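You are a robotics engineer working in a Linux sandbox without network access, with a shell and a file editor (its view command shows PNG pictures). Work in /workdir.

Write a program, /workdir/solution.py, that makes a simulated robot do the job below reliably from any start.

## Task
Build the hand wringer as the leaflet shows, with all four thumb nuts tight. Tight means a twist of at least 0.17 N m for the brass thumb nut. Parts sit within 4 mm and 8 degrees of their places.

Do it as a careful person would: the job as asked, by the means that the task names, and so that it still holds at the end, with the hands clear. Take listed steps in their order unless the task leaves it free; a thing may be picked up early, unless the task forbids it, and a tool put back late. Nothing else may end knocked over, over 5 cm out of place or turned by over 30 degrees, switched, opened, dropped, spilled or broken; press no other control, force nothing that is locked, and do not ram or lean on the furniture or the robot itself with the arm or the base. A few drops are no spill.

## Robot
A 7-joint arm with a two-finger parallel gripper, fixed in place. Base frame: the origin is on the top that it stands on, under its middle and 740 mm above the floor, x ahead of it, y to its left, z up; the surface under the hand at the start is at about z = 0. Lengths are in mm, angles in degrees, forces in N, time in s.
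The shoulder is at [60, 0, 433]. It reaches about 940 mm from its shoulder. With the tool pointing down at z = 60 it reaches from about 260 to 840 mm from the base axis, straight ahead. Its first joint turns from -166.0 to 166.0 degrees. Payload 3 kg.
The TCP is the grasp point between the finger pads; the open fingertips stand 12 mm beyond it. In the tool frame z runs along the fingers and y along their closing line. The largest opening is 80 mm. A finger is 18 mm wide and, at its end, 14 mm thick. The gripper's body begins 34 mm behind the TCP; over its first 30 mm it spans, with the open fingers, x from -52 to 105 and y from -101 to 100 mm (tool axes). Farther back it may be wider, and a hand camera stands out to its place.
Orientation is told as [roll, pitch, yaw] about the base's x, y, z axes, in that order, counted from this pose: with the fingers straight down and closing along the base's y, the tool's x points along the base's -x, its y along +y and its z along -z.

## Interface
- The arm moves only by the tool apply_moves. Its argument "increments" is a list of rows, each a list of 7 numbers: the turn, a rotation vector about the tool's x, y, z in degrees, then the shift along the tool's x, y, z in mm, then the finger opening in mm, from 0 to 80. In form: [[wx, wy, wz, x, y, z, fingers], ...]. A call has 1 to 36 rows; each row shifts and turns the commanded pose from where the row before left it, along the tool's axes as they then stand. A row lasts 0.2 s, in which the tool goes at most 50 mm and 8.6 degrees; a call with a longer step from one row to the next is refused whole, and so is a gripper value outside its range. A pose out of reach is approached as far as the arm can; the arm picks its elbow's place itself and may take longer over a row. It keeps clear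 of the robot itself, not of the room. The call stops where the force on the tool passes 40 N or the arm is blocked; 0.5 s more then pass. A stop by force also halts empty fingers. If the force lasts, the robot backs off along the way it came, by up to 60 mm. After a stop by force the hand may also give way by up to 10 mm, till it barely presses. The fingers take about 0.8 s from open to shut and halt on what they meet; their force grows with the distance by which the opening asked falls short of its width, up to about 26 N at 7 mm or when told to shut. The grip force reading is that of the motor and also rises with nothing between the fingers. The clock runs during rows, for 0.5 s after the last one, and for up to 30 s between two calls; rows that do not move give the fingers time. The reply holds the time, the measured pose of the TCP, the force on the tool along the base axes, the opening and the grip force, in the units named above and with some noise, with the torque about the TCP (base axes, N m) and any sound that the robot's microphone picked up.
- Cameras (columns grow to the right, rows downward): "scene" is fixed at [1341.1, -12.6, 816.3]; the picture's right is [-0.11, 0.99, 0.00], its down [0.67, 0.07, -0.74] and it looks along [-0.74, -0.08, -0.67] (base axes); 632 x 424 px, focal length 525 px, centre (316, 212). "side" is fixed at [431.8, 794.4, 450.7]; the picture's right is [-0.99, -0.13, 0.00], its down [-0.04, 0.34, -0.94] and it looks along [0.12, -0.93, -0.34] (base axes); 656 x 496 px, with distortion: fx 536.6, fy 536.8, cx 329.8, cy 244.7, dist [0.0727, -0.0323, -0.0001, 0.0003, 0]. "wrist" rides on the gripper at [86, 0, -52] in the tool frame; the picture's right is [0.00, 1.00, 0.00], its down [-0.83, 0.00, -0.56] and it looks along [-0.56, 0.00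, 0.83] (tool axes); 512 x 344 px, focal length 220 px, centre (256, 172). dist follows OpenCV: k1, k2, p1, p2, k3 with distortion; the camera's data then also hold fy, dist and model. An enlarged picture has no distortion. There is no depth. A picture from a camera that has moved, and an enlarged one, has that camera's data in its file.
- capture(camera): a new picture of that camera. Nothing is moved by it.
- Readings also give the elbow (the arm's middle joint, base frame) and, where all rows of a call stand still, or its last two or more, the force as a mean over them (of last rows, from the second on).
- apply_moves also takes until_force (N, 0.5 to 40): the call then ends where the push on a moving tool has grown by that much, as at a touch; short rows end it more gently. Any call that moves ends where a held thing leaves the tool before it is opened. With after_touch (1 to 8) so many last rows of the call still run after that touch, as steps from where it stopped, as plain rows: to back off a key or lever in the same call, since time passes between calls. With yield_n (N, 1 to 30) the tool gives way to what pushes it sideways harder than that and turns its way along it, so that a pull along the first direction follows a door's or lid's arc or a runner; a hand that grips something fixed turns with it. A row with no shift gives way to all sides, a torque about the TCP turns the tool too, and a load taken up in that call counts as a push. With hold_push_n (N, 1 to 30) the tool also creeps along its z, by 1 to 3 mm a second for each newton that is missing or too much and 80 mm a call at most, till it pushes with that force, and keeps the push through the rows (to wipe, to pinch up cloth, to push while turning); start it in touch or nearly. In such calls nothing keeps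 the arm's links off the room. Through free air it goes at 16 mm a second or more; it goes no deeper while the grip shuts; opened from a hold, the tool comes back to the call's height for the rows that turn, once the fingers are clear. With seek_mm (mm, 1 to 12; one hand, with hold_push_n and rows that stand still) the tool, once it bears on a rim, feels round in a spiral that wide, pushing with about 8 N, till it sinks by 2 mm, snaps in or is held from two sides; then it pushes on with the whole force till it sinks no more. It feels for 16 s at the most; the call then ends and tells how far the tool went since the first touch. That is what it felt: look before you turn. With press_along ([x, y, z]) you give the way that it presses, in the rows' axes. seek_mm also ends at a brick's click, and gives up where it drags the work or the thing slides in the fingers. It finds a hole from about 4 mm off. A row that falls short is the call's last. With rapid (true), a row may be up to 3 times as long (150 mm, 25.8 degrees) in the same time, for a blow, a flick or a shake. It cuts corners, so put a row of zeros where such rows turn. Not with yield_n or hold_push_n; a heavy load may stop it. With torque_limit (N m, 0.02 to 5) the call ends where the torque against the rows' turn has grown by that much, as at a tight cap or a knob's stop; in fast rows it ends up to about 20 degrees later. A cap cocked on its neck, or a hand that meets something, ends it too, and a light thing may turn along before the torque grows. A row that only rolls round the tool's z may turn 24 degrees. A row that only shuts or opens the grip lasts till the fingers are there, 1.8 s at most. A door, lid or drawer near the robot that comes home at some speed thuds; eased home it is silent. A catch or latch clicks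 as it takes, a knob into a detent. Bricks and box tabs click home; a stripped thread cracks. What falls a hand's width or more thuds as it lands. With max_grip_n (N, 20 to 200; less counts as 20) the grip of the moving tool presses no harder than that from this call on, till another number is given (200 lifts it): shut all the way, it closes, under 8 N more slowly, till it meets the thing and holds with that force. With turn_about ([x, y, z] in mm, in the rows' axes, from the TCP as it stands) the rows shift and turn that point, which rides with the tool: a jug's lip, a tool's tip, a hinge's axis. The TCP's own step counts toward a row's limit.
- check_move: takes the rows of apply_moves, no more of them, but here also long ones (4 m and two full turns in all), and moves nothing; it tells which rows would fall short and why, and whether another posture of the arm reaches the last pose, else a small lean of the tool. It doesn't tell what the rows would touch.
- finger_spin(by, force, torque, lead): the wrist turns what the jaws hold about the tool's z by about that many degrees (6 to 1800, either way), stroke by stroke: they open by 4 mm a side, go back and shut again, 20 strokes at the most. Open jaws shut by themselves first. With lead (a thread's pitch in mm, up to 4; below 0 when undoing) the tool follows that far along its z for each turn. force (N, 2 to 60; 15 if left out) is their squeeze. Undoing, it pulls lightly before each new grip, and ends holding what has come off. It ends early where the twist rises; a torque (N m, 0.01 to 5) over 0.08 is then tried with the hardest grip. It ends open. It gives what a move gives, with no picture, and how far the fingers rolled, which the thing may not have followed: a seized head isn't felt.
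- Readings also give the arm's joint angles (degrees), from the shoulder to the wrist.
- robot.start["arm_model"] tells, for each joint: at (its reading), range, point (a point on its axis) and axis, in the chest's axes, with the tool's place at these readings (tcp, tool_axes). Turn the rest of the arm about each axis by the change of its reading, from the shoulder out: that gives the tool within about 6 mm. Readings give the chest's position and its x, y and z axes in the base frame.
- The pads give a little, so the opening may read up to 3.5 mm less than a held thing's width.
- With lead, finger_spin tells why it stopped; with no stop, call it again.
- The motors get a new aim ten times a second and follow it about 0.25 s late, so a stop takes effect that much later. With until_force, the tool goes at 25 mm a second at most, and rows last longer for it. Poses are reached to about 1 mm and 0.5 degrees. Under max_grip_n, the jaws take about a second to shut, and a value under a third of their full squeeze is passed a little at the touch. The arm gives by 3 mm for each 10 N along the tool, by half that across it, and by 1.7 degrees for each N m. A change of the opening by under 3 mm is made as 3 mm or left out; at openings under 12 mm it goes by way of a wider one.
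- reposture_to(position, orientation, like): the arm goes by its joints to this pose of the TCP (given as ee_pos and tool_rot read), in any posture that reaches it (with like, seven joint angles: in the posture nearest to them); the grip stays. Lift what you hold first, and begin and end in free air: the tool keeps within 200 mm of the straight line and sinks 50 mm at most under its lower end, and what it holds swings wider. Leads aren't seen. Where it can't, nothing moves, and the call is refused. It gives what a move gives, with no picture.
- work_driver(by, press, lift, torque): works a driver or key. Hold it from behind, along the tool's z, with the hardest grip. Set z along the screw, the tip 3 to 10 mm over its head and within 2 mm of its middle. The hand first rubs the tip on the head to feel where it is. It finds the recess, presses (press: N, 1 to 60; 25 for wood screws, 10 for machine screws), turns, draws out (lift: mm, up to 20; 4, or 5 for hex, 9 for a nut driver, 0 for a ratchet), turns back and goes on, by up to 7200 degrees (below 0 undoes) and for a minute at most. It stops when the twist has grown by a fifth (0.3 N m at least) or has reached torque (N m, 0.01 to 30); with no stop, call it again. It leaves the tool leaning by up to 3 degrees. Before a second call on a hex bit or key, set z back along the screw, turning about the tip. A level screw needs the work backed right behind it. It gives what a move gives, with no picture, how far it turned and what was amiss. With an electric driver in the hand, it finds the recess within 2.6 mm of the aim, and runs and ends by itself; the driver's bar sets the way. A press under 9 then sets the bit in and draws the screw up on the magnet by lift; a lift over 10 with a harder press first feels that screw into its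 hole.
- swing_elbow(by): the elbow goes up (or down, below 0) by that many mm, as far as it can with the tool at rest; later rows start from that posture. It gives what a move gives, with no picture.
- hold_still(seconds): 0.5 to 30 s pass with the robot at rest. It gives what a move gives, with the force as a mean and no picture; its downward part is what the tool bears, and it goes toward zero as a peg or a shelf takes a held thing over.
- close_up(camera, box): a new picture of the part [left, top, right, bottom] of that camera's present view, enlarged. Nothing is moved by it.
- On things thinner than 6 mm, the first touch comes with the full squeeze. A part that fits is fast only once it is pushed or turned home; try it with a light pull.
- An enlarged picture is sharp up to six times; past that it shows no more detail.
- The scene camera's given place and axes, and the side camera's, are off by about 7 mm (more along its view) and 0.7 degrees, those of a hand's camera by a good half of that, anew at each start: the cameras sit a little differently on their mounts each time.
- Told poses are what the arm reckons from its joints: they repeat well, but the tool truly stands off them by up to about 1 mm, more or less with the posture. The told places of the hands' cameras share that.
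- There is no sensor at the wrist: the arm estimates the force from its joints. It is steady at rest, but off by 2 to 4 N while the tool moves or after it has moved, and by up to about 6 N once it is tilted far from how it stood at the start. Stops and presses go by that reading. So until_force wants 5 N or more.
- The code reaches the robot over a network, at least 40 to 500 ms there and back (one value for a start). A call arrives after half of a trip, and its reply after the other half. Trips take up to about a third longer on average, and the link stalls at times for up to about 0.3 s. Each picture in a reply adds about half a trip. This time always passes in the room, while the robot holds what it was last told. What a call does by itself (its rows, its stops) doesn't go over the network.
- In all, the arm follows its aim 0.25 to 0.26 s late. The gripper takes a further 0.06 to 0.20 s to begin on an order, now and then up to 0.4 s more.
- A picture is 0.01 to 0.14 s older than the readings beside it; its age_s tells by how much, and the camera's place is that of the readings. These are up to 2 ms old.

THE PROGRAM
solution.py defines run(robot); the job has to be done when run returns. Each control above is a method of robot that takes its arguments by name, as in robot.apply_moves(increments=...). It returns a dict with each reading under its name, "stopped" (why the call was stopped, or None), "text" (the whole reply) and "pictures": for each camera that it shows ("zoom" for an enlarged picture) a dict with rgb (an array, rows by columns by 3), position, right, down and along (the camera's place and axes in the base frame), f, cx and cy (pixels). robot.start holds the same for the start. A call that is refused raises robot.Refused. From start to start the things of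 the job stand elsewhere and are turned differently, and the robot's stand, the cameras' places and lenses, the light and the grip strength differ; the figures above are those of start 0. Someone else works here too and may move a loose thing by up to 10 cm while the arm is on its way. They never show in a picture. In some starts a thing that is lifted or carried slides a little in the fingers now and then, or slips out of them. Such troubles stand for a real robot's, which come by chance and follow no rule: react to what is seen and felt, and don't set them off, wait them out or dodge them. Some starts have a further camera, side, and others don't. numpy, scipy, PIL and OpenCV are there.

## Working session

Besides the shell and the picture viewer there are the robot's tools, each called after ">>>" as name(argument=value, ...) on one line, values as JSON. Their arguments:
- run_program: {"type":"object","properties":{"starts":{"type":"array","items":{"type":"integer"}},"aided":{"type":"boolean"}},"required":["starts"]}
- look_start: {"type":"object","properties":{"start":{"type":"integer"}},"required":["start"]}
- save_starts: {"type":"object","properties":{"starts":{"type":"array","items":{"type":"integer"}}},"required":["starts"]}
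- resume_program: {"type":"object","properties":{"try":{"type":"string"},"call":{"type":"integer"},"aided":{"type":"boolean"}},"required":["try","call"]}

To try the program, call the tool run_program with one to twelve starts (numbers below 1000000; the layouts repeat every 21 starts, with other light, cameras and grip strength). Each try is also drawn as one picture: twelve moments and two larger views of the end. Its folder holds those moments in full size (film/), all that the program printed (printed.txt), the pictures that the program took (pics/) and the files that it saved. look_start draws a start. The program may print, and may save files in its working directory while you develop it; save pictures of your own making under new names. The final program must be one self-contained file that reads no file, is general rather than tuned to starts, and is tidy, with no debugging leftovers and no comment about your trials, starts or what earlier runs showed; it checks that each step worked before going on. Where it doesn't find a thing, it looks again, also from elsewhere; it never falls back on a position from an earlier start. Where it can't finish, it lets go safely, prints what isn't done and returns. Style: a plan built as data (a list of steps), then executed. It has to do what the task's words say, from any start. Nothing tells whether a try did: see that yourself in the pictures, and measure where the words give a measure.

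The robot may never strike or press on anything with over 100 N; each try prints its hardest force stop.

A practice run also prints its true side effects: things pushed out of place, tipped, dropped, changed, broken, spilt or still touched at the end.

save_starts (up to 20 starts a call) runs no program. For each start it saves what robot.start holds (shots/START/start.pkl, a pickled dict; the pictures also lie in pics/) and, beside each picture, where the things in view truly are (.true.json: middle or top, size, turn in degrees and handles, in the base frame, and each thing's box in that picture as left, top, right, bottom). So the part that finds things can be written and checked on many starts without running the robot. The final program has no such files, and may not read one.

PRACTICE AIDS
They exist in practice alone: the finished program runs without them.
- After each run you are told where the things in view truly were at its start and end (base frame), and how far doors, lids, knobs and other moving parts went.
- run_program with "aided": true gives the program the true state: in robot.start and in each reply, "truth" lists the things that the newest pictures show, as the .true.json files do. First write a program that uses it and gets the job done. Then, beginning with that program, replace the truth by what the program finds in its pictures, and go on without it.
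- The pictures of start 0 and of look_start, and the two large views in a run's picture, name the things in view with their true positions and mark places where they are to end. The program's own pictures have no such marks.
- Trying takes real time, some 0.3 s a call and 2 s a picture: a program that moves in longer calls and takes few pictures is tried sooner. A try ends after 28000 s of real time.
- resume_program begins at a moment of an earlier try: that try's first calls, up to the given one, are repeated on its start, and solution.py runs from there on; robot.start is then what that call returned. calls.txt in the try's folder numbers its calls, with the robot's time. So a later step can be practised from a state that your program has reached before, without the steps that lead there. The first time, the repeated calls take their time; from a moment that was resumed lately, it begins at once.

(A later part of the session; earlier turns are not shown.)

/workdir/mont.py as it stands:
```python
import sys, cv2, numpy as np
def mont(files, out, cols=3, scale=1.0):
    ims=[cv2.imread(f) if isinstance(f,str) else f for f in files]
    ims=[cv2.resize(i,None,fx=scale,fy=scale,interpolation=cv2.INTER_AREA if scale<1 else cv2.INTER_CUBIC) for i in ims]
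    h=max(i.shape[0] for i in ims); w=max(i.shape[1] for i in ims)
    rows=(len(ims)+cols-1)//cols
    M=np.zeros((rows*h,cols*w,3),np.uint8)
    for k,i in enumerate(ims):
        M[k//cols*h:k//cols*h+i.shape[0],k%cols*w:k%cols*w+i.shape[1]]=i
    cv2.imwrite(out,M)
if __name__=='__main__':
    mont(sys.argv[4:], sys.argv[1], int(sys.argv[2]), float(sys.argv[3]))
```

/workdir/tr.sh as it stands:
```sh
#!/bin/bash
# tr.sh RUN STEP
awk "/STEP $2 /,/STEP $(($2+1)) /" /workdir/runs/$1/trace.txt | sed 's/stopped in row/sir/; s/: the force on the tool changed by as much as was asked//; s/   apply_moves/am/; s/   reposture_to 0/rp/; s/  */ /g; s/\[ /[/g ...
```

```bash
cd /workdir; cat src/40_arm.py
```

```text
# ---------------------------------------------------------------- the arm

WRIST = (0, 0, -207)


class Arm:
    """The arm's kinematics, its readings and its moves; aim is the pose that it was last told."""

    def __init__(self, robot):
        self.robot = robot
        model, start = robot.start["arm_model"], robot.start
        chest = pose(start["chest position"], np.array(start["chest axes"], float).T)
        self.at, self.points = np.array(model["at"], float), carry(chest, model["point"])
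        self.axes = np.array(model["axis"], float) @ chest[:3, :3].T
        self.axes /= np.linalg.norm(self.axes, axis=1, keepdims=True)
        self.end = chest @ pose(model["tcp"], Rotation.from_matrix(np.array(model["tool_axes"], float).T).as_matrix())
        self.low, self.high = np.array(model["range"], float).T + [[2], [-2]]
        self.low[3], self.low[4], self.high[4] = 35, -100, 100
        self.mid_roll, self.opening = (self.low[6] + self.high[6]) / 2, 80.0
        self.read(start)

    def read(self, reply, aim=None):
        self.tool = pose(reply["ee_pos"], Rotation.from_euler("xyz", reply["tool_rot"], degrees=True).as_matrix() @ DOWN)
        self.joints, self.width = np.array(reply["joint angles"], float), reply["width"]
        self.aim = self.tool if aim is None or reply["stopped"] or apart(aim, self.tool)[0] > 10 else aim
        self.reply, self.at_rest = reply, False
        return reply["stopped"]

    def forward(self, joints):
        """The tool's pose at these joint angles, and a point and the direction of each joint's axis."""
        turn, shift = np.eye(3), np.zeros(3)
        points, axes = np.zeros((7, 3)), np.zeros((7, 3))
        for k in range(7):
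            points[k], axes[k] = turn @ self.points[k] + shift, turn @ self.axes[k]
            turn = turn @ spin(self.axes[k] * (joints[k] - self.at[k]))
            shift = points[k] - turn @ self.points[k]
        return pose(shift, turn) @ self.end, points, axes

    def solve(self, goal, joints):
        """Joint angles near the given ones that reach the goal with the elbow upright, or None."""
        def error(q):
            tool, points, axes = self.forward(q)
            turn = cv2.Rodrigues(goal[:3, :3] @ tool[:3, :3].T)[0].ravel()
            jacobian = np.radians(np.vstack([np.cross(axes, tool[:3, 3] - points).T, 300 * axes.T]))
            return np.r_[goal[:3, 3] - tool[:3, 3], 300 * turn], jacobian

        q, damping, stiffness = np.clip(joints, self.low, self.high), 0.3, np.array([1, 1, 1, 1, 4, 1, 1.0])
        q[0], q[2] = q[0] + q[2] * np.cos(np.radians(q[1])), 0
        miss, jacobian = error(q)
        for _ in range(40):
            if miss @ miss < 0.01:
                return q
            free = np.array([1, 1, 0, 1, 1, 1, 1.0])
            for _ in range(3):
                J = jacobian * free
                step = np.linalg.solve(J.T @ J + np.diag(damping * stiffness), J.T @ miss)
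                stuck = ((q <= self.low) & (step < 0)) | ((q >= self.high) & (step > 0))
                if not stuck.any():
                    break
                free[stuck] = 0
            trial = np.clip(q + step * min(1, 25 / (np.abs(step).max() + 1e-9)), self.low, self.high)
            new_miss, new_jacobian = error(trial)
            if new_miss @ new_miss < 0.99 * miss @ miss:
                q, miss, jacobian, damping = trial, new_miss, new_jacobian, max(damping / 4, 1e-3)
            elif damping > 100:
                break
            else:
                damping *= 20
        return None

    def posture(self, goal):
        """Joint angles that reach the goal with the elbow upright, or None."""
        wrist = carry(goal, WRIST) - self.points[0]
        bearing = np.degrees(np.arctan2(wrist[1], wrist[0]))
        roll = self.mid_roll + wrap(bearing - np.degrees(np.arctan2(-goal[0, 1], goal[1, 1])) - self.mid_roll)
        return self.solve(goal, np.array([bearing, 25, 0, 115, 0, 40, roll]))

    def at_ease(self, joints):
        """Whether every joint has some play left."""
        return np.minimum(joints - self.low, self.high - joints).min() > 5

    def balls(self, joints):
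        """The centres of balls of LINK_RADIUS that cover the elbow and the forearm."""
        _, points, axes = self.forward(joints)
        forearm = [points[4] - along * axes[4] for along in (0, 70, 140, 210, 280)]
        return np.array([points[3], points[5] + 55 * axes[5], points[5] - 55 * axes[5], *forearm])

    def height(self, joints):
        """How high the elbow or the forearm stands."""
        return self.balls(joints)[:, 2].max()

    def slide(self, goal, mm=40.0, opening=None, **options):
        """Moves the tool straight to the goal, mm a row; returns why it was stopped, if it was."""
        self.opening = self.opening if opening is None else float(opening)
        distance, angle = apart(self.aim, goal)
        count = int(max(distance / mm, angle / min(8, mm / 3))) + 1
        poses = [between(self.aim, goal, k / count) for k in range(count + 1)]
        steps = [inverse(a) @ b for a, b in zip(poses, poses[1:])]
        rows = [[*spin_of(step).tolist(), *step[:3, 3].tolist(), self.opening] for step in steps]
        for k in range(0, count, 36):
            if self.read(self.robot.apply_moves(increments=rows[k:k + 36], **options), poses[min(k + 36, count)]):
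                break
        return self.reply["stopped"]

    def swing(self, joints):
        """Moves to a posture by the joints; returns why it was stopped, if it was."""
        goal = self.forward(joints)[0]
        angles = Rotation.from_matrix(goal[:3, :3] @ DOWN).as_euler("xyz", degrees=True)
        try:
            return self.read(self.robot.reposture_to(position=goal[:3, 3].tolist(), orientation=angles.tolist(),
                                                     like=joints.tolist()), goal)
        except self.robot.Refused as refusal:
            return str(refusal)

    def seek(self):
        """Feels round for a hole below, pressing lightly, and sinks into it."""
        self.read(self.robot.apply_moves(increments=[[0, 0, 0, 0, 0, 0, self.opening]] * 5, hold_push_n=8, seek_mm=5,
                                         press_along=(-self.tool[2, :3]).tolist()))

    def drag(self, shift):
        """Moves the tool by a shift while it presses down lightly."""
        self.slide(shifted(self.tool, shift), 4, hold_push_n=6, press_along=(-self.tool[2, :3]).tolist())
        self.aim = self.tool

    def roll(self, *strokes):
        """Rolls the tool about its z, for each stroke by so many degrees with the jaws at its opening."""
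        rows = []
        for degrees, self.opening in strokes:
            count, still = int(abs(degrees) / 23.5) + 1, [0, 0, 0, 0, 0, 0, self.opening]
            rows += [still] + [[0, 0, degrees / count, 0, 0, 0, self.opening]] * count + [still] * 2
        return self.read(self.robot.apply_moves(increments=rows), self.aim @ flat(0, 0, 0, sum(s[0] for s in strokes)))

    def resists(self, torque):
        """Shuts the jaws and rolls the tool a little; tells whether this torque stopped it at once."""
        self.jaws(0)
        self.settle()
        start = self.tool
        stopped = self.read(self.robot.apply_moves(increments=[[0, 0, 3, 0, 0, 0, 0]] * 8, torque_limit=torque))
        return bool(stopped) and apart(start, self.tool)[1] < 10

    def settle(self):
        if not self.at_rest:
            self.read(self.robot.hold_still(seconds=0.5), self.aim)
            self.at_rest = True

    def jaws(self, opening):
        self.opening = float(opening)
        self.read(self.robot.apply_moves(increments=[[0, 0, 0, 0, 0, 0, self.opening]]), self.aim)


# ---------------------------------------------------------------- what stands where, and ways between

LINK_RADIUS = 66.0
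HEADROOM = 785.0  # the elbow stays this low, for the shelf over the bench
SHELF = 110.0  # and a raised wrist goes no farther than this behind the frame
WALL = 260.0


class Scene:
    """The things that are known, and how far the arm keeps from them."""

    def __init__(self, arm, things):
        self.arm, self.things = arm, list(things)

    def all_of(self, kind):
        return [thing for thing in self.things if thing.kind is kind]

    @property
    def frame(self):
        return self.all_of(FRAME)[0]

    def loose(self, kind):
        return [thing for thing in self.all_of(kind) if thing.seat is None]

    def add(self, thing):
        """Notes a thing; the rack lies under the two rollers, with its y toward the top roller."""
        self.things.append(thing)
        rollers = [roller for kind in ROLLERS for roller in self.loose(kind) if roller.racked]
        if thing.racked and self.all_of(RACK):
            rack = self.all_of(RACK)[0]
            places = [thing.place @ flat(0, side * ROLLER_PITCH / 2, -thing.kind.rest, yaw) for side in SIDES for yaw in ALONG]
            rack.place = min(places, key=lambda place: sum(apart(place, rack.place)))
        elif len(rollers) == 2 and not self.all_of(RACK):
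            crank, top = (roller.place for roller in rollers)
            side = np.sign((inverse(top) @ crank)[1, 3])
            self.things.append(Thing(RACK, levelled(top @ flat(0, side * ROLLER_PITCH / 2, 0, 90 + 90 * side), 0)))

    def riders(self):
        """The rack and the rollers on it."""
        return [*self.all_of(RACK), *(roller for kind in ROLLERS[::-1] for roller in self.loose(kind) if roller.racked)]

    def strewn(self):
        """The loose parts that are not on the rack."""
        return [thing for thing in self.things if thing.kind.grips and thing.seat is None and not thing.racked]

    def move(self, thing, place):
        """Notes a new place of a thing, and of what lies on it or under it."""
        motion, riders = place @ inverse(thing.place), self.riders()
        for other in riders if thing in riders else [thing]:
            other.place = motion @ other.place

    def move_frame(self, place):
        self.frame.place = place
        for thing in self.things:
            if thing.seat is not None:
                thing.place = place @ thing.seat

    def look_alikes(self, view, kind):
        """The pixels of a view that known things take up which may show a kind's colour."""
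        mask = np.zeros(view.rgb.shape[:2], bool)
        for thing in self.things:
            if thing.kind.colour is kind.colour or thing.kind in (STAND, LEAFLET) or (thing.kind, kind) == (CRANK_ROLLER, BOARD):
                mask |= view.silhouette(thing.kind.shape, thing.place, 1)
        return mask

    def distance(self, points):
        """How far each point keeps from the things and from the table."""
        return np.min([points[:, 2]] + [t.kind.shape.distance(carry(inverse(t.place), points)) for t in self.things], 0)

    def gap(self, shape, place, skip=(), table=True):
        """How far a body keeps from the things and from the table, up to 30 mm."""
        gap = min(30.0, carry(place, shape.hull)[:, 2].min()) if table else 30.0
        into = inverse(place)
        for thing in self.things:
            if thing not in skip and gap > -1:
                gap = shape.gap(thing.kind.shape, into @ thing.place, gap)
        return gap

    def elbow_room(self, joints):
        """How far the elbow and the forearm keep from the table, the stand, the frame, the leaflet and the wall behind it."""
        balls = self.arm.balls(joints)
        gaps = [balls[:, 2].min() - 20, STAND.shape.distance(balls[1:5]).min() + 12]
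        gaps += [FRAME.shape.distance(carry(inverse(frame.place), balls[1:5])).min() for frame in self.all_of(FRAME)]
        for leaflet in self.all_of(LEAFLET):
            points = carry(inverse(leaflet.place), balls)
            gaps += [LEAFLET.shape.distance(points).min(), WALL - points[:, 1].max()]
        return min(gaps) - LINK_RADIUS

    def clearance(self, joints, opening, load=None):
        """How far the arm, the hand and the load keep from everything."""
        tool, skip = self.arm.forward(joints)[0], [load.thing] if load else []
        gap = min(self.elbow_room(joints), self.gap(hand_shape(round(opening)), tool, skip))
        return min(gap, self.gap(load.thing.kind.shape, tool @ load.in_hand, skip)) if load else gap

    def climb(self, joints, height, room):
        """Postures on a way of straight lines from this one up to the height, or None; room tells a posture's clearance."""
        arm = self.arm
        tool = arm.forward(joints)[0]
        outward = unit((tool[:3, 3] - arm.points[0]) * (1, 1, 0))
        rise, wanted = (height - tool[2, 3]) * Z, min(10, room(joints) - 1)
        bends = [(), (rise / 3,), (rise * 2 / 3,), (-60 * tool[:3, 2],), (40 * outward,), (80 * outward,)]
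        for bend, out in itertools.product(bends, (0, 40, 80, 130)):
            if bend and bend[0] @ outward > out + 1:
                continue
            corners, postures = [tool, *(shifted(tool, shift) for shift in (*bend, rise + out * outward))], [joints]
            for a, b in zip(corners, corners[1:]):
                count, q = int(apart(a, b)[0] / 12) + 1, postures[-1]
                for k in range(count):
                    q = arm.solve(between(a, b, (k + 1) / count), q)
                    if q is None or room(q) < wanted:
                        break
                else:
                    postures.append(q)
                    continue
                break
            else:
                return postures
        return None

    def route(self, goal, opening, load=None):
        """A way to the goal posture: postures to slide up through, and postures to swing to and slide down through."""
        arm = self.arm

        def room(joints):
            return self.clearance(joints, opening, load)

        @functools.cache
        def column(end, height):
            joints = (arm.joints, goal)[end]
            if not height:
                return [joints] if room(joints) > 14 else None
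            return self.climb(joints, height, room) if arm.forward(joints)[0][2, 3] < height - 20 else None

        def swing_is_free(a, b):
            floor = min(arm.forward(a)[0][2, 3], arm.forward(b)[0][2, 3]) - 40
            count = int(np.abs((b - a) * (1, 1, 1, 1, 0.6, 0.6, 0.4)).max() / 1.5) + 2
            ends = np.array([room(a), room(b)])
            for share in sorted(np.arange(1, count) / count, key=lambda s: abs(s - 0.5)):
                joints = a + share * (b - a)
                wanted = min(22, (ends - 2 + count * np.array([share, 1 - share])).min())
                if arm.forward(joints)[0][2, 3] < floor or arm.height(joints) > HEADROOM + 4 or room(joints) < wanted:
                    return False
            return True

        for heights in sorted(itertools.product((0, 215, 290, 370), repeat=2), key=lambda pair: (max(pair), sum(pair))):
            up, down = column(0, heights[0]), column(1, heights[1])
            if up and down and swing_is_free(up[-1], down[-1]):
                return up[1:], down[::-1]
        return None
```

```bash
cd /workdir; cat src/50_eyes.py
```

```text
# ---------------------------------------------------------------- finding things

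FOUND = 0.4  # the score from which a fit counts
LIKELY = 0.3  # the same, for a thing that is known to be there
SURE = 0.55  # the same, for a thing that may be anywhere
LYING = (3, 3, 0.7, 0.2, 0.2, 5)  # how far a thing that lies flat may be off its guessed place, in mm and degrees
SEATED = (2, 2, 3, 2, 2, 3)
HELD = (0.7, 0.4, 0.4, 0.5, 0.7, 0.7)
SLID = (3, 0.4, 3, 0.7, 5, 0.7)


def blobs(mask):
    """The pixels of each patch of a mask, the largest first."""
    count, labels = cv2.connectedComponents(cv2.morphologyEx(mask.astype(np.uint8), cv2.MORPH_OPEN, np.ones((3, 3))))
    return sorted((np.argwhere(labels == k)[:, ::-1] for k in range(1, count)), key=len, reverse=True)


def fits(shape, views, guesses, shifts, step, sigma, pivot=np.eye(4), count=5):
    """Scores and places of a shape that lies at one of the guesses, moved by one of the shifts.

    sigma tells how it may then still move, about pivot in its own frame. Further views may be a little off the first.
    """
    def to_camera(x, k):
        return shifted(intos[k] @ guess @ pivot @ twist(x) @ back, np.r_[x[4 + 2 * k:6 + 2 * k], 0] if k else 0)

    intos, back = [inverse(view.camera) for view in views], inverse(pivot)
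    yield 0.0, guesses[0]
    for guess in search(shape, views, guesses, shifts, step, count):
        x, share = adjust(shape, views, to_camera, np.r_[sigma, [0.5, 0.5] * (len(views) - 1)], 2.5 * step)
        place = guess @ pivot @ twist(x) @ back
        core = carry(place, shape.core)
        colours = np.concatenate([view.at(view.fill, core[view.shows(core)]) for view in views])
        yield share * min(1.0, 0.5 + (colours.mean() if len(colours) else 0.5)), place


def best_fit(shape, view, *arguments):
    return max(fits(shape, [view], *arguments), key=lambda fit: fit[0])


def fit_lying(kind, view, place, spread, turn, sigma=LYING):
    """Fits a thing that has kept its tilt, up to spread mm and turn degrees off the place."""
    step, upright = max(1.0, kind.size / 70, spread / 20), abs(place[2, 2]) > 0.99
    turns = grid([min(turn, kind.period / 2) if upright else turn], np.degrees(3 * step / kind.size))[:, 0]
    guesses = [turned(place, angle * Z, carry(place, kind.shape.middle)) for angle in turns]
    return best_fit(kind.shape, view, guesses, grid((spread, spread, 0), step), step, sigma, pose(turn=place[:3, :3].T))


def carve(kind, views, point, scene):
    """Where the room is that a kind's colour takes up near a point in all the views, and its longest direction; or None."""
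    reach, votes = 0.6 * kind.size + 15, []
    points = point + grid((reach, reach, max(36, 0.6 * reach)), max(1.5, kind.size / 60))
    points = points[(points[:, 2] > 0) & (sum(view.at(view.fill, points) > 0.5 for view in views) > 1)]
    for view in views:
        known = view.at(scene.look_alikes(view, kind), points) | ~view.shows(points)
        votes.append(np.where(known, 0.1, view.at(view.fill, points) + 0.03))
    weights = np.prod(votes, 0)
    if (weights > 0.05).sum() < 10:
        return None
    for _ in range(5):
        near = weights * np.exp(-(np.linalg.norm(points - point, axis=1) / (0.7 * kind.size)) ** 4)
        point = np.average(points, 0, near)
    return point, np.linalg.eigh(np.cov(points.T, aweights=near))[1][:, -1]


def fit_tumbled(kind, views, point, axis, scene):
    """Fits a thing that lies in any attitude at about this point, or along this axis if it is long."""
    def doubt(place):
        """The toll for a place in which the thing would float, stick in another or be hidden for the most part."""
        misfit = max(scene.gap(shape, place), -scene.gap(shape, place, scene.strewn() + scene.riders()))
        shown = max(view.shows(carry(place, shape.core)).mean() for view in views)
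        return 0.06 * np.clip(misfit - 1, 0, 4) + max(0, 0.6 - shown)

    def best(guesses):
        sigma = (4, 4, 4, 10 if kind.flip else 0.01, 10, 10 if kind.period else 0.01)
        return max(((score - doubt(place), place) for score, place in fits(shape, views, guesses, shifts, step, sigma, pivot, 14)),
                   key=lambda fit: fit[0])

    shape, step, pivot = kind.shape, max(1.5, kind.size / 50), pose(kind.shape.middle)
    if kind.size > 100:
        ends = np.degrees([(np.arctan2(a * axis[1], a * axis[0]), -np.arcsin(a * axis[2])) for a in SIDES])
        turns = [spin(yaw * Z) @ spin(tilt * Y) @ spin(roll * X) for end in ends[:1 + (kind.period == 360)]
                 for yaw, tilt in end + grid((3, 3), 3) for roll in grid([min(kind.flip / 2, 90)], 22.5)[:, 0]]
        shifts = grid((8 * step, 2 * step, 3 * step), step) @ np.array([axis, np.cross(Z, axis), Z])
    else:
        yaws = np.arange(0, 360, 15 if kind.size < 50 else 10)
        turns = [spin(yaw * Z) for yaw in yaws[yaws <= kind.period]]
        turns += [turn @ spin(180 * X) for turn in turns if kind.flip == 360]
        turns += [spin(yaw * Z) @ spin(tilt * spin(way * Z) @ X) for yaw in yaws
                  for tilt in np.arange(30, min(kind.flip / 2, 150) + 1, 30) for way in range(0, kind.period or 1, 30)]
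        shifts = grid((4 * step, 4 * step, 2 * step), step)
    guesses = [pose(point - step * Z, turn) @ inverse(pivot) for turn in turns]
    guesses = [shifted(guess, max(0, step - carry(guess, shape.hull)[:, 2].min()) * Z) for guess in guesses]
    score, place = best(guesses)
    if kind is TRAY:  # upturned, it shows no edges that it would not show upright
        score_over, over = best([turned(place, 180 * place[:3, 0], carry(place, shape.middle))])
        return (score_over, over) if score_over > score + 0.18 else (score, place)
    return score, place


def settled(kind, place):
    """The place of a thing, set right where it all but lies on a face on the table or in the rack."""
    shape, face = kind.shape, np.abs(place[2, :3]).argmax()
    up = place[:3, face] * np.sign(place[2, face])
    level = turned(place, np.degrees(np.cross(up, Z)), carry(place, shape.middle))
    for drop in (carry(level, shape.hull)[:, 2].min(), *[level[2, 3] - kind.rest] * bool(kind.rest)):
        if np.abs(carry(shifted(level, -drop * Z) - place, shape.hull)).max() < 2.5:
            return shifted(level, -drop * Z)
    return place


def overview(picture):
    """The places of the frame and of the leaflet in a picture of the whole bench; None for one that is not found.

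    Seen from before the leaflet, the frame's x points to the right.
    """
    view = View(picture)
    view.table = np.median(view.hues, (0, 1))
    view.cover([(STAND.shape, np.eye(4)), (shoulder_shape(), np.eye(4))])
    view.fill = view.likeness(GREEN)
    for blob in blobs(view.fill > 0.5)[:2]:
        guess = flat(*view.on_level(blob.mean(0), 30)[:2])
        score, frame = fit_lying(FRAME, view, guess, 50, 90, (8, 8, 5, 0.3, 0.3, 4))
        if score > FOUND:
            break
    else:
        return None, None
    light, window = np.ascontiguousarray(view.hues[..., 2]), np.ones((int(view.f / 45) | 1,) * 2, np.uint8)
    around = grid((200, 100, 0), 25)
    table = np.median(view.sample(light, view.project(carry(frame, around[np.abs(around[:, 0]) > 140]))[None]))
    paper = cv2.morphologyEx(light, cv2.MORPH_CLOSE, window)
    view.fill = cv2.blur(((paper > table + 0.2) & (paper - cv2.erode(light, window) > 0.25)).astype(np.float32), window.shape)
    guesses = [frame @ flat(0, 0, 0, side) @ flat(0, 200, 0, yaw) for side in (0, 180) for yaw in range(-40, 41, 4)]
    score, leaflet = best_fit(LEAFLET.shape, view, guesses, grid((300, 300, 0), 12), 12, (10, 10, 5, 0.5, 0.5, 4))
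    if (inverse(frame) @ leaflet)[1, 3] < 0:
        frame = frame @ flat(0, 0, 0, 180)
    if score < SURE or FRAME.shape.gap(LEAFLET.shape, inverse(frame) @ leaflet, 20) < 10:
        return levelled(frame, 0), None
    return levelled(frame, 0), levelled(frame, 0) @ levelled(inverse(frame) @ leaflet, 0)


class Eyes:
    """The camera on the hand: lens is its told pose in the tool's frame, mount the correction to it."""

    def __init__(self, robot, arm, scene):
        self.robot, self.arm, self.scene = robot, arm, scene
        self.wide = View(robot.start["pictures"]["wrist"])
        self.lens, self.mount = inverse(arm.tool) @ self.wide.told, np.eye(4)
        self.table = None

    def picture(self, points=None):
        """A new picture, enlarged to the points if there are any."""
        self.arm.settle()
        if points is None:
            return View(self.robot.capture(camera="wrist")["pictures"]["wrist"], self.mount)
        size = self.wide.size
        pixels = np.clip(self.wide.pixels(carry(inverse(self.arm.tool @ self.lens @ self.mount), points)), 0, size)
        half = np.clip((np.ptp(pixels, axis=0) / size).max(), 0.17, 1) * size / 2
        middle = np.clip((pixels.min(0) + pixels.max(0)) / 2, half, size - half)
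        reply = self.robot.close_up(camera="wrist", box=np.r_[middle - half, middle + half].tolist())
        return View(reply["pictures"]["zoom"], self.mount)

    def bodies(self, *skip):
        """All that can hide something from the camera."""
        fingers = (hand_shape(round(self.arm.width), False), self.arm.tool)
        return [fingers] + [(thing.kind.shape, thing.place) for thing in self.scene.things if thing not in skip]

    def expect(self, thing, view):
        """Prepares a view for fitting the thing."""
        if view.table is None:
            view.gauge(self.table, [(thing.kind.shape, thing.place), *self.bodies()[1:]])
        view.fill = view.likeness(thing.kind.colour)
        view.cover(self.bodies(thing))
        return view

    def close_view(self, thing, margin):
        """A new picture of a thing and a margin round it, prepared for fitting the thing."""
        corners = thing.kind.shape.corners
        return self.expect(thing, self.picture(carry(thing.place, corners + margin * np.sign(corners - corners.mean(0)))))

    def viewpoints(self, points, distance, skip, load, best_pitch):
        """Postures that show the points from this distance, the best first; with a load, the camera may look past it."""
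        camera, target, found = self.lens @ self.mount, (points.min(0) + points.max(0)) / 2, []
        bearing = np.degrees(np.arctan2(*(target - self.arm.points[0])[1::-1]))
        for pitch, turn, aside in itertools.product((20, 0, 35, -15), range(0, 360, 30), (0, 0.6, -0.6) if load else (0,)):
            axes = spin((bearing + turn) * Z) @ DOWN @ spin(pitch * Y)
            eye = target - distance * axes @ camera[:3, :3] @ unit(Z + aside * X)
            tool = pose(eye - axes @ camera[:3, 3], axes)
            wrist = carry(inverse(self.scene.frame.place) @ tool, WRIST)
            joints = self.arm.posture(tool) if tool[2, 3] > 125 and wrist[1] < SHELF else None
            if joints is None or not self.arm.at_ease(joints) or self.scene.clearance(joints, self.arm.width, load) < 22:
                continue
            bodies = [(hand_shape(round(self.arm.width), False), tool)] + self.bodies(*skip, load and load.thing)[1:]
            if load:
                bodies.append((load.thing.kind.shape, tool @ load.in_hand))
            seen = in_sight(points, eye, bodies) & self.wide.inside(self.wide.pixels(carry(inverse(tool @ camera), points)), 10)
            found.append((abs(pitch - best_pitch) / 200 + np.abs(joints - self.arm.joints).sum() / 2000 - seen.mean(), joints))
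        return [joints for _, joints in sorted(found, key=lambda pair: pair[0])]

    def learn_table(self, view):
        """Takes the table's hues from around the frame."""
        around = grid((200, 130, 0), 10)
        pixels = view.project(carry(self.scene.frame.place, around[(np.abs(around) > (150, 95, 0)).any(1)]))
        self.table = np.median(view.sample(view.hues, pixels[view.inside(pixels)][None])[0], 0)

    def calibrate(self, views):
        """Finds the camera's mount and the frame's place from several views of the frame; tells how well they fit."""
        def to_camera(x, k):
            return inverse(views[k].camera @ twist(x[:6])) @ frame @ twist(x[6:])

        def misses(x):
            return np.concatenate([x / sigma] + [0.3 * (views[k].pixels(carry(to_camera(x, k), points)) - pixels).ravel()
                                                 for k, points, pixels in sightings])

        frame, sigma, sightings = self.scene.frame.place, np.array([5, 5, 5, 0.6, 0.6, 0.6, 10, 10, 0.1, 0.02, 0.02, 3]), []
        for k, view in enumerate(views):
            view.gauge(self.table, [])
            view.fill = view.likeness(GREEN)
            score, place = best_fit(FRAME.shape, view, [frame], grid((18, 18, 12), 2), 2, (5, 5, 5, 1, 1, 1.5))
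            points, pixels, _ = view.outline(FRAME.shape, inverse(view.camera) @ place)
            if score > FOUND:
                sightings.append((k, points[::20], pixels[::20]))
        rough = least_squares(misses, np.zeros(12), loss="soft_l1").x
        x, share = adjust(FRAME.shape, views, lambda x, k: to_camera(rough + x, k), sigma, 1.5)
        self.mount = self.mount @ twist((rough + x)[:6])
        self.scene.move_frame(levelled(frame @ twist((rough + x)[6:]), 0))
        return share

    def locate(self, thing, spread, turn, view=None):
        """Looks for a thing near its place; returns the score and the place, with the height and the tilt as they were."""
        view = self.expect(thing, view) if view else self.close_view(thing, spread + 2)
        score, place = fit_lying(thing.kind, view, thing.place, spread, turn)
        before, after = (carry(T, thing.kind.shape.middle) for T in (thing.place, place))
        yaw = yaw_of(place @ inverse(thing.place))
        return score, shifted(turned(thing.place, yaw * Z, before), (after - before) * (1, 1, 0))

    def identify(self, kinds, overall, blob):
        """The best score for one of these kinds at a blob of a picture, and the thing if it lies there in full view."""
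        patches = [overall.on_level(blob, kind.rest + 8) for kind in kinds]
        middles = [(points.min(0) + points.max(0)) / 2 for points in patches]
        span, size = np.ptp(patches[0], axis=0).max() / 2, max(kind.size for kind in kinds)
        view = self.picture(middles[0] + grid((1, 1, 0), 1) * (span + 0.25 * size + 6))
        fits = [(*self.locate(Thing(kind, flat(x, y, kind.rest)), max(8, 0.2 * kind.size, span - 0.4 * kind.size), 180, view), kind)
                for kind, (x, y, _) in zip(kinds, middles)]
        score, place, kind = max(fits, key=lambda fit: fit[0])
        clear = self.scene.gap(kind.shape, place, self.scene.all_of(RACK), table=False) > -2
        whole = view.shows(carry(place, kind.shape.skin)).mean() > 0.8
        return score * clear, Thing(kind, place) if score > SURE and clear and whole else None

    def spot(self, view, missing):
        """Adds the missing things that lie in a view as they were laid out; returns the points that stay in doubt."""
        doubts = [np.zeros((0, 3))]
        for colour in (BLUE, WOOD, PALE, GREEN, RED, BRASS, BLACK):
            mask = view.likeness(colour) > 0.5
            while kinds := [kind for kind in missing() if kind.colour is colour]:
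                view.cover(self.bodies())
                for shape, place in self.bodies()[1:]:
                    mask &= ~view.silhouette(shape, place, 1)
                blob = next(iter(blobs(mask)), None)
                if blob is None:
                    break
                mask[blob[:, 1], blob[:, 0]] = False
                points, size = view.on_level(blob, kinds[0].rest + 8), kinds[0].size
                width, length = sorted(cv2.minAreaRect(points[:, :2].astype(np.float32))[1])
                ragged = size > 100 and len(blob) < 0.45 * np.prod(cv2.minAreaRect(blob.astype(np.float32))[1])
                if ragged or not (7 < width < 100 and 0.25 * size < length < 1.3 * size + 50) or view.shows(points).mean() < 0.6:
                    continue
                whole = view.inside(blob, 3).all() and np.linalg.norm(points - view.camera[:3, 3], axis=1).min() < 560
                score, thing = self.identify(kinds, view, blob) if whole else (FOUND, None)
                if thing:
                    self.scene.add(thing)
                elif score > LIKELY:
                    doubts.append(points)
        view.cover(self.bodies())
        return np.vstack(doubts)

    def suspects(self, view, kind):
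        """The points at which a lost thing may lie: where a view shows its colour, and not on a known thing."""
        eye = view.camera[:3, 3]
        for blob in blobs((view.likeness(kind.colour) > 0.5) & ~self.scene.look_alikes(view, kind)):
            ray = unit(view.on_level(blob.mean(0), 0) - eye)
            points = eye + np.arange(20, 620, 3)[:, None] * ray
            hits = points[self.scene.distance(points) < 0]
            if len(hits) and in_sight(hits[:1], eye, self.bodies()[:1])[0]:
                sides = np.sort(cv2.minAreaRect(blob.astype(np.float32))[1]) + 1
                width, length = sides * carry(inverse(view.camera), hits[0])[2] / view.f
                if width > 7 and 0.4 * kind.size < length < 1.4 * kind.size + 20 and len(blob) > 0.4 * sides.prod():
                    yield hits[0] - 12 * ray

    def in_hand(self, load, spread):
        """Fits the held part, which may have slid and swung between the jaws; returns the score and its pose in them.

        A picture hardly tells how far off the part is: unless it has clearly slid, it keeps its distance.
        """
        view = self.close_view(load.thing, spread + 2)
        shape, size, tool = load.thing.kind.shape, load.thing.kind.size, view.told @ inverse(self.lens)
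        step, pivot, into = max(0.8, size / 160), inverse(load.in_hand), inverse(view.camera) @ tool
        swings = grid([2.5 * spread * min(1, 60 / size)], np.degrees(3 * step / size))[:, 0]
        guesses = [tool @ twist((0, 0, 0, 0, angle, 0)) @ load.in_hand for angle in swings]
        stayed = best_fit(shape, view, [tool @ load.in_hand], np.zeros((1, 3)), step, HELD, pivot)
        slid = best_fit(shape, view, guesses, grid((spread, 0, spread), step) @ tool[:3, :3].T, step, SLID, pivot)
        score, motion = stayed[0], inverse(tool) @ stayed[1] @ pivot
        if slid[0] > stayed[0] + 0.04:
            score, motion = slid[0], inverse(tool) @ slid[1] @ pivot
            start = np.r_[motion[:3, 3], spin_of(motion)]
            motion = twist(adjust(shape, [view], lambda x, _: into @ twist(x) @ load.in_hand, SLID, 0, start)[0])
        middle = carry(load.in_hand, shape.corners.mean(0))
        shift, ray = carry(motion, middle) - middle, unit(carry(motion, middle) - inverse(into)[:3, 3])
        if np.linalg.norm(np.cross(shift, ray)) < 1.3 and abs(shift @ ray) < 5.5:
            motion = shifted(motion, -0.9 * (shift @ ray) * ray)
        return score, motion @ load.in_hand

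    def frame_near(self, x, span, spread):
        """Fits the frame by its piece round x, as it shows from here; returns the score and its place."""
        frame, skin = self.scene.frame, FRAME.shape.skin
        view = self.expect(frame, self.picture(carry(frame.place, skin[np.abs(skin[:, 0] - x) < span] * (1.05, 1.05, 1))))
        return best_fit(FRAME.shape, view, [levelled(frame.place, 0)], grid((spread, spread, 0), 1), 1, (2, 2, 1, 0.1, 0.1, 0.3))

    def seated(self, thing):
        """Fits a part that is in its seat or a little over it; returns the score and how far it is off, in mm and degrees.

        Up to 2 mm along the line of sight are put down to the picture.
        """
        view = self.close_view(thing, 16)
        score, place = best_fit(thing.kind.shape, view, [shifted(thing.place, 4 * Z)], grid((2, 2, 7), 1), 1, SEATED)
        ray = unit((place - view.camera)[:3, 3])
        return score, *apart(thing.place, shifted(place, np.clip((thing.place - place)[:3, 3] @ ray, -2, 2) * ray))
```

```bash
cd /workdir; cat runs/047_start6/printed.txt | cut -c1-200; ./tr.sh 047_start6 0 | grep -v ' am \| rp ' | cut -c1-140 | head -90
```

```text
[161 s] Setback: the frame is not to be seen.
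[1026 s] Setback: the jaws have not closed on the drip tray.
[1038 s] Setback: the arm can't get at the drip tray.
[1048 s] Setback: the arm can't get at the drip tray.
[1058 s] Setback: the arm can't get at the drip tray.
[1068 s] Setback: the arm can't get at the drip tray.
[1078 s] Setback: the arm can't get at the drip tray.
[1088 s] Setback: the arm can't get at the drip tray.
[1098 s] Setback: the arm can't get at the drip tray.
[1108 s] Setback: the arm can't get at the drip tray.
[1108 s] False
[149] STEP 0 
[152] fit 0 frame pic 0 score 0.25 at [517.96 -84.79 0.21] yaw -179.0 d [0.19 0.4 0.21] [-0.04 0. -0.11] 0.4s
[155] fit 1 frame pic 1 score 0.11 at [503.87 0.83 -0.16] yaw 142.5 d [12.65 -85.47 -0.35] [-0.04 -0.08 -38.63] 1.2s
[158] fit 2 frame pic 2 score 0.14 at [460.06 45.97 0.16] yaw 165.2 d [55.59 -131.43 -0.03] [-0.05 0.07 -15.86] 1.2s
[161] fit 3 frame pic 3 score 0.12 at [525.34 -20.56 -0.09] yaw 147.8 d [-8.41 -63.68 -0.27] [-0.03 -0.06 -33.31] 1.1s
[161] SETBACK the frame is not to be seen
[164] fit 4 frame pic 4 score 0.52 at [518.09 -84.52 -0.07] yaw -179.0 d [0.05 0.13 -0.07] [-0.01 0.05 -0.09] 0.4s
[165] fit 5 drip tray pic 5 score 0.10 at [518.93 -85.54 17.72] yaw -178.3 d [-0.83 1.04 3.79] [-0.13 0.29 0.7 ] 0.2s
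[165] inspect drip tray [0.1 6.13 0.77]
[168] fit 6 frame pic 6 score 0.67 at [518.33 -84.49 -0.3 ] yaw -178.9 d [-0.24 -0.02 -0.3 ] [-0.11 0.06 0.07] 0.4s
[169] fit 7 drip tray pic 7 score 0.08 at [518.57 -86.58 18.88] yaw -179.1 d [-0.22 2.06 5.18] [0.05 0.33 -0.13] 0.2s
[169] inspect drip tray [0.08 7.46 0.36]
[172] fit 8 frame pic 8 score 0.56 at [518.37 -84.5 -0.33] yaw -179.0 d [-0.04 0. -0.33] [-0.06 0.01 -0.03] 0.4s
[173] fit 9 drip tray pic 9 score 0.11 at [519.08 -85.37 19. ] yaw -178.9 d [-0.7 0.87 5.33] [0.18 -0.17 0.09] 0.1s
[173] inspect drip tray [0.11 7.42 0.26]
[177] fit 10 lower block pic 11 score 0.26 at [380.34 25.4 -0.05] yaw 21.8 d [-8.66 -5.07 -0.05] [0. 0.02 4.79] 0.2s
[178] fit 11 thumb nut pic 12 score 0.02 at [471.07 44.12 0. ] yaw -0.0 d [-1.23 -6.83 0. ] [-0. 0. 0.] 0.1s
[179] fit 12 upper block pic 13 score 0.04 at [442.6 129.48 -0.02] yaw 8.1 d [1.15 -8.03 -0.02] [0. 0.01 9.76] 0.3s
[188] examine lower block nothing at [380.57 30.01 8.18]
[199] examine thumb nut nothing at [380.57 30.01 8.18]
[209] examine upper block nothing at [452.18 -163.2 11.09]
[222] examine 13 upper block 3 score 0.17 [431.6 -140.4 40.4] up [-0.09 0.49 -0.87] 15s
[231] examine 14 drip tray 3 score 0.18 [682.7 171.2 47.1] up [-0.35 -0.37 0.86] 3s
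[240] examine upper block nothing at [779.35 -145.49 9.62]
[249] examine 15 drip tray 3 score 0.17 [445.2 345.1 56.3] up [0.55 -0.03 0.83] 2s
[256] SETBACK the camera can't be brought there
[256] examine upper block nothing at [324.7 -296.26 7.33]
[265] examine upper block nothing at [815.34 39.29 51.13]
[272] SETBACK the arm was stopped: it found no way there; nothing moved
[272] examine lower block nothing at [864.24 -9.57 35.82]
[279] SETBACK the arm was stopped: the held thing left the tool; the commanded pose is now the measured one
[279] examine thumb nut nothing at [864.24 -9.57 35.82]
[291] examine lower block nothing at [474.08 -11.11 17.63]
[300] examine 16 thumb nut 3 score 0.18 [472.6 -13.7 9.9] up [0.03 0.92 0.4 ] 3s
[309] examine 17 lower block 3 score 0.26 [472.2 50.3 7.2] up [0.03 -0.05 -1. ] 13s
[318] examine 18 thumb nut 3 score 0.88 [472.3 50.5 7.7] up [0. 0. 1.] 3s
[327] examine 19 drip tray 3 score 0.36 [621.4 107.3 24. ] up [-0.01 -0.69 0.72] 3s
[336] examine 20 upper block 3 score 0.19 [342.8 -39.1 14.7] up [-0.84 0.05 0.54] 13s
[345] examine 21 drip tray 3 score 0.05 [545.8 122.4 47. ] up [0.25 -0.89 0.38] 3s
[353] SETBACK the camera can't be brought there
[353] examine 22 upper block 2 score 0.15 [268. -179.8 13.2] up [-0.55 -0.03 0.84] 8s
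[359] SETBACK the camera can't be brought there
[359] examine 23 upper block 2 score 0.26 [336. -282.6 19. ] up [-1. 0. 0.05] 9s
[359] SETBACK the camera can't be brought there
[371] examine 24 upper block 3 score 0.17 [472.1 40.8 13. ] up [-0.53 0.03 0.85] 16s
[380] examine 25 upper block 3 score 0.15 [388.2 16.3 17.7] up [-0.02 0.86 0.5 ] 14s
[389] examine 26 upper block 3 score 0.13 [569.9 -149.1 16. ] up [-0.8 0.38 -0.46] 16s
[399] examine 27 upper block 3 score 0.17 [592.9 -142. 19.5] up [-0.44 0.75 0.49] 17s
[408] examine 28 upper block 3 score 0.86 [441.7 136.8 10.4] up [-0. 0. 1.] 13s
[408] truth upper block [441.0, 137.0, 11.0] tilt 0
[417] examine 29 drip tray 3 score 0.15 [634.2 112.8 28.2] up [0.02 1. 0.01] 3s
[426] examine 30 lower block 3 score 0.36 [842.8 -146.4 22.5] up [-0.52 0.12 -0.85] 14s
[432] SETBACK the camera can't be brought there
[432] examine 31 lower block 2 score 0.44 [862.5 -239.8 20.6] up [-0.46 0.87 -0.16] 9s
[438] SETBACK the camera can't be brought there
[438] examine 32 drip tray 2 score 0.33 [925.1 -38.3 39.2] up [-0.18 0.72 0.67] 2s
[438] truth drip tray [939.0, -5.0, 48.0] tilt 26
[453] examine 33 drip tray 3 score 0.32 [888.8 -110.1 30.9] up [-0.1 0.4 0.91] 3s
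[453] truth crank roller [881.0, -106.0, 40.0] tilt 0
[462] examine 34 crank roller 3 score 0.34 [908.7 -86. 34.5] up [0.03 -0. 1. ] 2s
[462] truth crank roller [881.0, -106.0, 40.0] tilt 0
[471] examine 35 drip tray 3 score 0.23 [925.1 -37.2 35. ] up [-0.3 0.01 0.95] 3s
[471] truth drip tray [939.0, -5.0, 48.0] tilt 26
[480] examine 36 crank roller 3 score 0.23 [920.7 -36.9 43.2] up [0.15 0. 0.99] 2s
[480] truth drip tray [939.0, -5.0, 48.0] tilt 26
[489] SETBACK the camera can't be brought there
[489] examine 37 drip tray 2 score 0.71 [348.5 -309.3 30.6] up [0. -1. -0.] 2s
[495] SETBACK the camera can't be brought there
[495] examine 38 crank roller 2 score 0.12 [482.6 -352. 40.2] up [-0.04 0. 1. ] 2s
[507] examine 39 crank roller 3 score -0.08 [609.4 57.3 14.8] up [0.12 -0. 0.99] 3s
[507] truth feed board [603.0, 114.0, 5.0] tilt 0
[507] truth feed board [640.0, 41.0, 5.0] tilt 0
[516] examine 40 crank roller 3 score 0.14 [632.5 86.3 36.9] up [0.15 -0. 0.99] 3s
[516] truth feed board [603.0, 114.0, 5.0] tilt 0
[516] truth feed board [640.0, 41.0, 5.0] tilt 0
[528] examine 41 crank roller 3 score 0.43 [896.5 -78.9 41.6] up [-0.01 0. 1. ] 3s
[528] truth drip tray [939.0, -5.0, 48.0] tilt 26
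[528] truth crank roller [881.0, -106.0, 40.0] tilt 0
[537] examine 42 crank roller 3 score 0.24 [911.9 -82.4 42.8] up [0.01 -0. 1. ] 3s
[537] truth drip tray [939.0, -5.0, 48.0] tilt 26
[537] truth crank roller [881.0, -106.0, 40.0] tilt 0
[537] SETBACK the camera can't be brought there
[552] examine 43 crank roller 3 score 0.16 [640.7 87.9 33.4] up [0.12 -0. 0.99] 3s
[552] truth feed board [603.0, 114.0, 5.0] tilt 0
[552] truth feed board [640.0, 41.0, 5.0] tilt 0
[570] SETBACK the camera can't be brought there
[570] examine 44 crank roller 2 score 0.32 [903. -80.5 40.2] up [0.04 -0. 1. ] 2s
[570] truth drip tray [939.0, -5.0, 48.0] tilt 26
[570] truth crank roller [881.0, -106.0, 40.0] tilt 0
[580] fit 45 drip tray pic 142 score 0.45 at [341.89 -316.27 30.58] yaw -0.1 d [-6.6 0.03 -0.44] [-0.07 0.03 -0. ] 0.1s
```

```bash
cd /workdir; ./tr.sh 047_start6 0 | head -28 | cut -c1-170; ls runs/047_start6 | head -30; head -c 1500 runs/047_start6/calls.txt | tail -c 300; sed -n '104,125p' runs/047_start6/calls.txt | cut -c1-150
```

```text
[149] STEP 0 
[150] rp t207 [524.5 -89.5 167.9] [0. 20.1 -10.4] F [-1.5 -0.5 -0.5] w 55.2 g 38.7 q [-9 24 -2 127 1 49 -1] 
[152] fit 0 frame pic 0 score 0.25 at [517.96 -84.79 0.21] yaw -179.0 d [0.19 0.4 0.21] [-0.04 0. -0.11] 0.4s
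[153] rp t211 [495. -70.8 358.3] [0. 20. -40.3] F [0.2 -1.1 -2.1] w 55.2 g 38.7 q [-9 -3 -4 131 10 70 23] 
[155] fit 1 frame pic 1 score 0.11 at [503.87 0.83 -0.16] yaw 142.5 d [12.65 -85.47 -0.35] [-0.04 -0.08 -38.63] 1.2s
[156] rp t216 [483.5 -62.3 415.8] [-0.1 20.1 -40.3] F [0.3 -2.5 -2.2] w 55.2 g 38.5 q [-9 -9 -3 129 9 78 25] 
[158] fit 2 frame pic 2 score 0.14 at [460.06 45.97 0.16] yaw 165.2 d [55.59 -131.43 -0.03] [-0.05 0.07 -15.86] 1.2s
[159] rp t220 [505.3 -78.8 309.4] [0. 20. -40.4] F [0. -1.6 0.7] w 55.2 g 39.3 q [-9 3 -4 131 10 64 21] 
[161] fit 3 frame pic 3 score 0.12 at [525.34 -20.56 -0.09] yaw 147.8 d [-8.41 -63.68 -0.27] [-0.03 -0.06 -33.31] 1.1s
[161] SETBACK the frame is not to be seen
[162] rp t225 [521.5 -91.4 167.4] [0. 20. -40.4] F [-1.1 -1.6 -0.2] w 55.2 g 39.0 q [-13 23 0 129 12 46 17] 
[164] fit 4 frame pic 4 score 0.52 at [518.09 -84.52 -0.07] yaw -179.0 d [0.05 0.13 -0.07] [-0.01 0.05 -0.09] 0.4s
[165] fit 5 drip tray pic 5 score 0.10 at [518.93 -85.54 17.72] yaw -178.3 d [-0.83 1.04 3.79] [-0.13 0.29 0.7 ] 0.2s
[165] inspect drip tray [0.1 6.13 0.77]
[166] rp t231 [525.5 -81.3 167.3] [-0.1 19.9 49.5] F [-0.8 -0.9 -1.4] w 55.2 g 38.8 q [-7 21 0 133 -26 40 -34] 
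[168] fit 6 frame pic 6 score 0.67 at [518.33 -84.49 -0.3 ] yaw -178.9 d [-0.24 -0.02 -0.3 ] [-0.11 0.06 0.07] 0.4s
[169] fit 7 drip tray pic 7 score 0.08 at [518.57 -86.58 18.88] yaw -179.1 d [-0.22 2.06 5.18] [0.05 0.33 -0.13] 0.2s
[169] inspect drip tray [0.08 7.46 0.36]
[170] rp t237 [515.3 -77.8 167. ] [-0.1 20.1 139.6] F [1.4 -0.5 -0.1] w 55.2 g 38.9 q [-15 19 -2 142 -86 7 -72] 
[172] fit 8 frame pic 8 score 0.56 at [518.37 -84.5 -0.33] yaw -179.0 d [-0.04 0. -0.33] [-0.06 0.01 -0.03] 0.4s
[173] fit 9 drip tray pic 9 score 0.11 at [519.08 -85.37 19. ] yaw -178.9 d [-0.7 0.87 5.33] [0.18 -0.17 0.09] 0.1s
[173] inspect drip tray [0.11 7.42 0.26]
[174] rp t242 [528.5 -37.1 261.2] [-0.1 20. 117.1] F [-0.4 -1.1 -0.8] w 55.2 g 38.3 q [-5 2 2 147 -42 26 -84] 
[177] fit 10 lower block pic 11 score 0.26 at [380.34 25.4 -0.05] yaw 21.8 d [-8.66 -5.07 -0.05] [0. 0.02 4.79] 0.2s
[178] fit 11 thumb nut pic 12 score 0.02 at [471.07 44.12 0. ] yaw -0.0 d [-1.23 -6.83 0. ] [-0. 0. 0.] 0.1s
[179] fit 12 upper block pic 13 score 0.04 at [442.6 129.48 -0.02] yaw 8.1 d [1.15 -8.03 -0.02] [0. 0.01 9.76] 0.3s
[180] rp t249 [393.6 -5.1 142.8] [-1.3 0.5 97.4] F [19. 3.5 3.5] w 55.8 g 38.8 q [-1 11 -1 166 -4 1 -95] 
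[183] rp t254 [416.7 37.5 140. ] [0.1 0. -174.6] F [-0.9 -1.8 -0.7] w 55.8 g 38.9 q [4 13 1 161 -4 6 -176] 
calls.txt
exam013_188.pkl
exam013_199.pkl
exam013_209.pkl
exam013_222.pkl
exam014_231.pkl
exam015_240.pkl
exam015_249.pkl
exam016_256.pkl
exam016_265.pkl
exam016_272.pkl
exam016_279.pkl
exam016_291.pkl
exam016_300.pkl
exam017_309.pkl
exam018_318.pkl
exam019_327.pkl
exam020_336.pkl
exam021_345.pkl
exam022_353.pkl
exam023_359.pkl
exam024_371.pkl
exam025_380.pkl
exam026_389.pkl
exam027_399.pkl
exam028_408.pkl
exam029_417.pkl
exam030_426.pkl
exam031_432.pkl
exam032_438.pkl
oves
61 107.4 s hold_still
62 107.7 s close_up
63 109.5 s apply_moves
64 112.0 s apply_moves
65 113.8 s apply_moves
66 115.9 s apply_moves
67 117.8 s apply_moves
68 120.3 s apply_moves
69 122.3 s reposture_to
70 126.2 s apply_moves
71 129.7 s apply_moves
72 130.7 s apply_moves
73 132.9 s apply_moves104 199.6 s apply_moves
105 201.7 s apply_moves
106 203.2 s reposture_to
107 204.5 s hold_still
108 204.9 s capture
109 206.8 s reposture_to
110 208.2 s hold_still
111 208.6 s close_up
112 211.2 s reposture_to
113 212.6 s hold_still
114 213.0 s capture
115 215.8 s reposture_to
116 217.1 s hold_still
117 217.5 s capture
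118 220.5 s reposture_to
119 221.9 s hold_still
120 222.2 s capture
121 225.3 s reposture_to
122 226.7 s hold_still
123 227.1 s close_up
124 228.1 s close_up
125 230.9 s reposture_to
```

```bash
cd /workdir; python3 mont.py v/m.png 3 0.8 runs/047_start6/fits/00{0,1,2,3,4,5}.jpg
```

```text
(no output)
```

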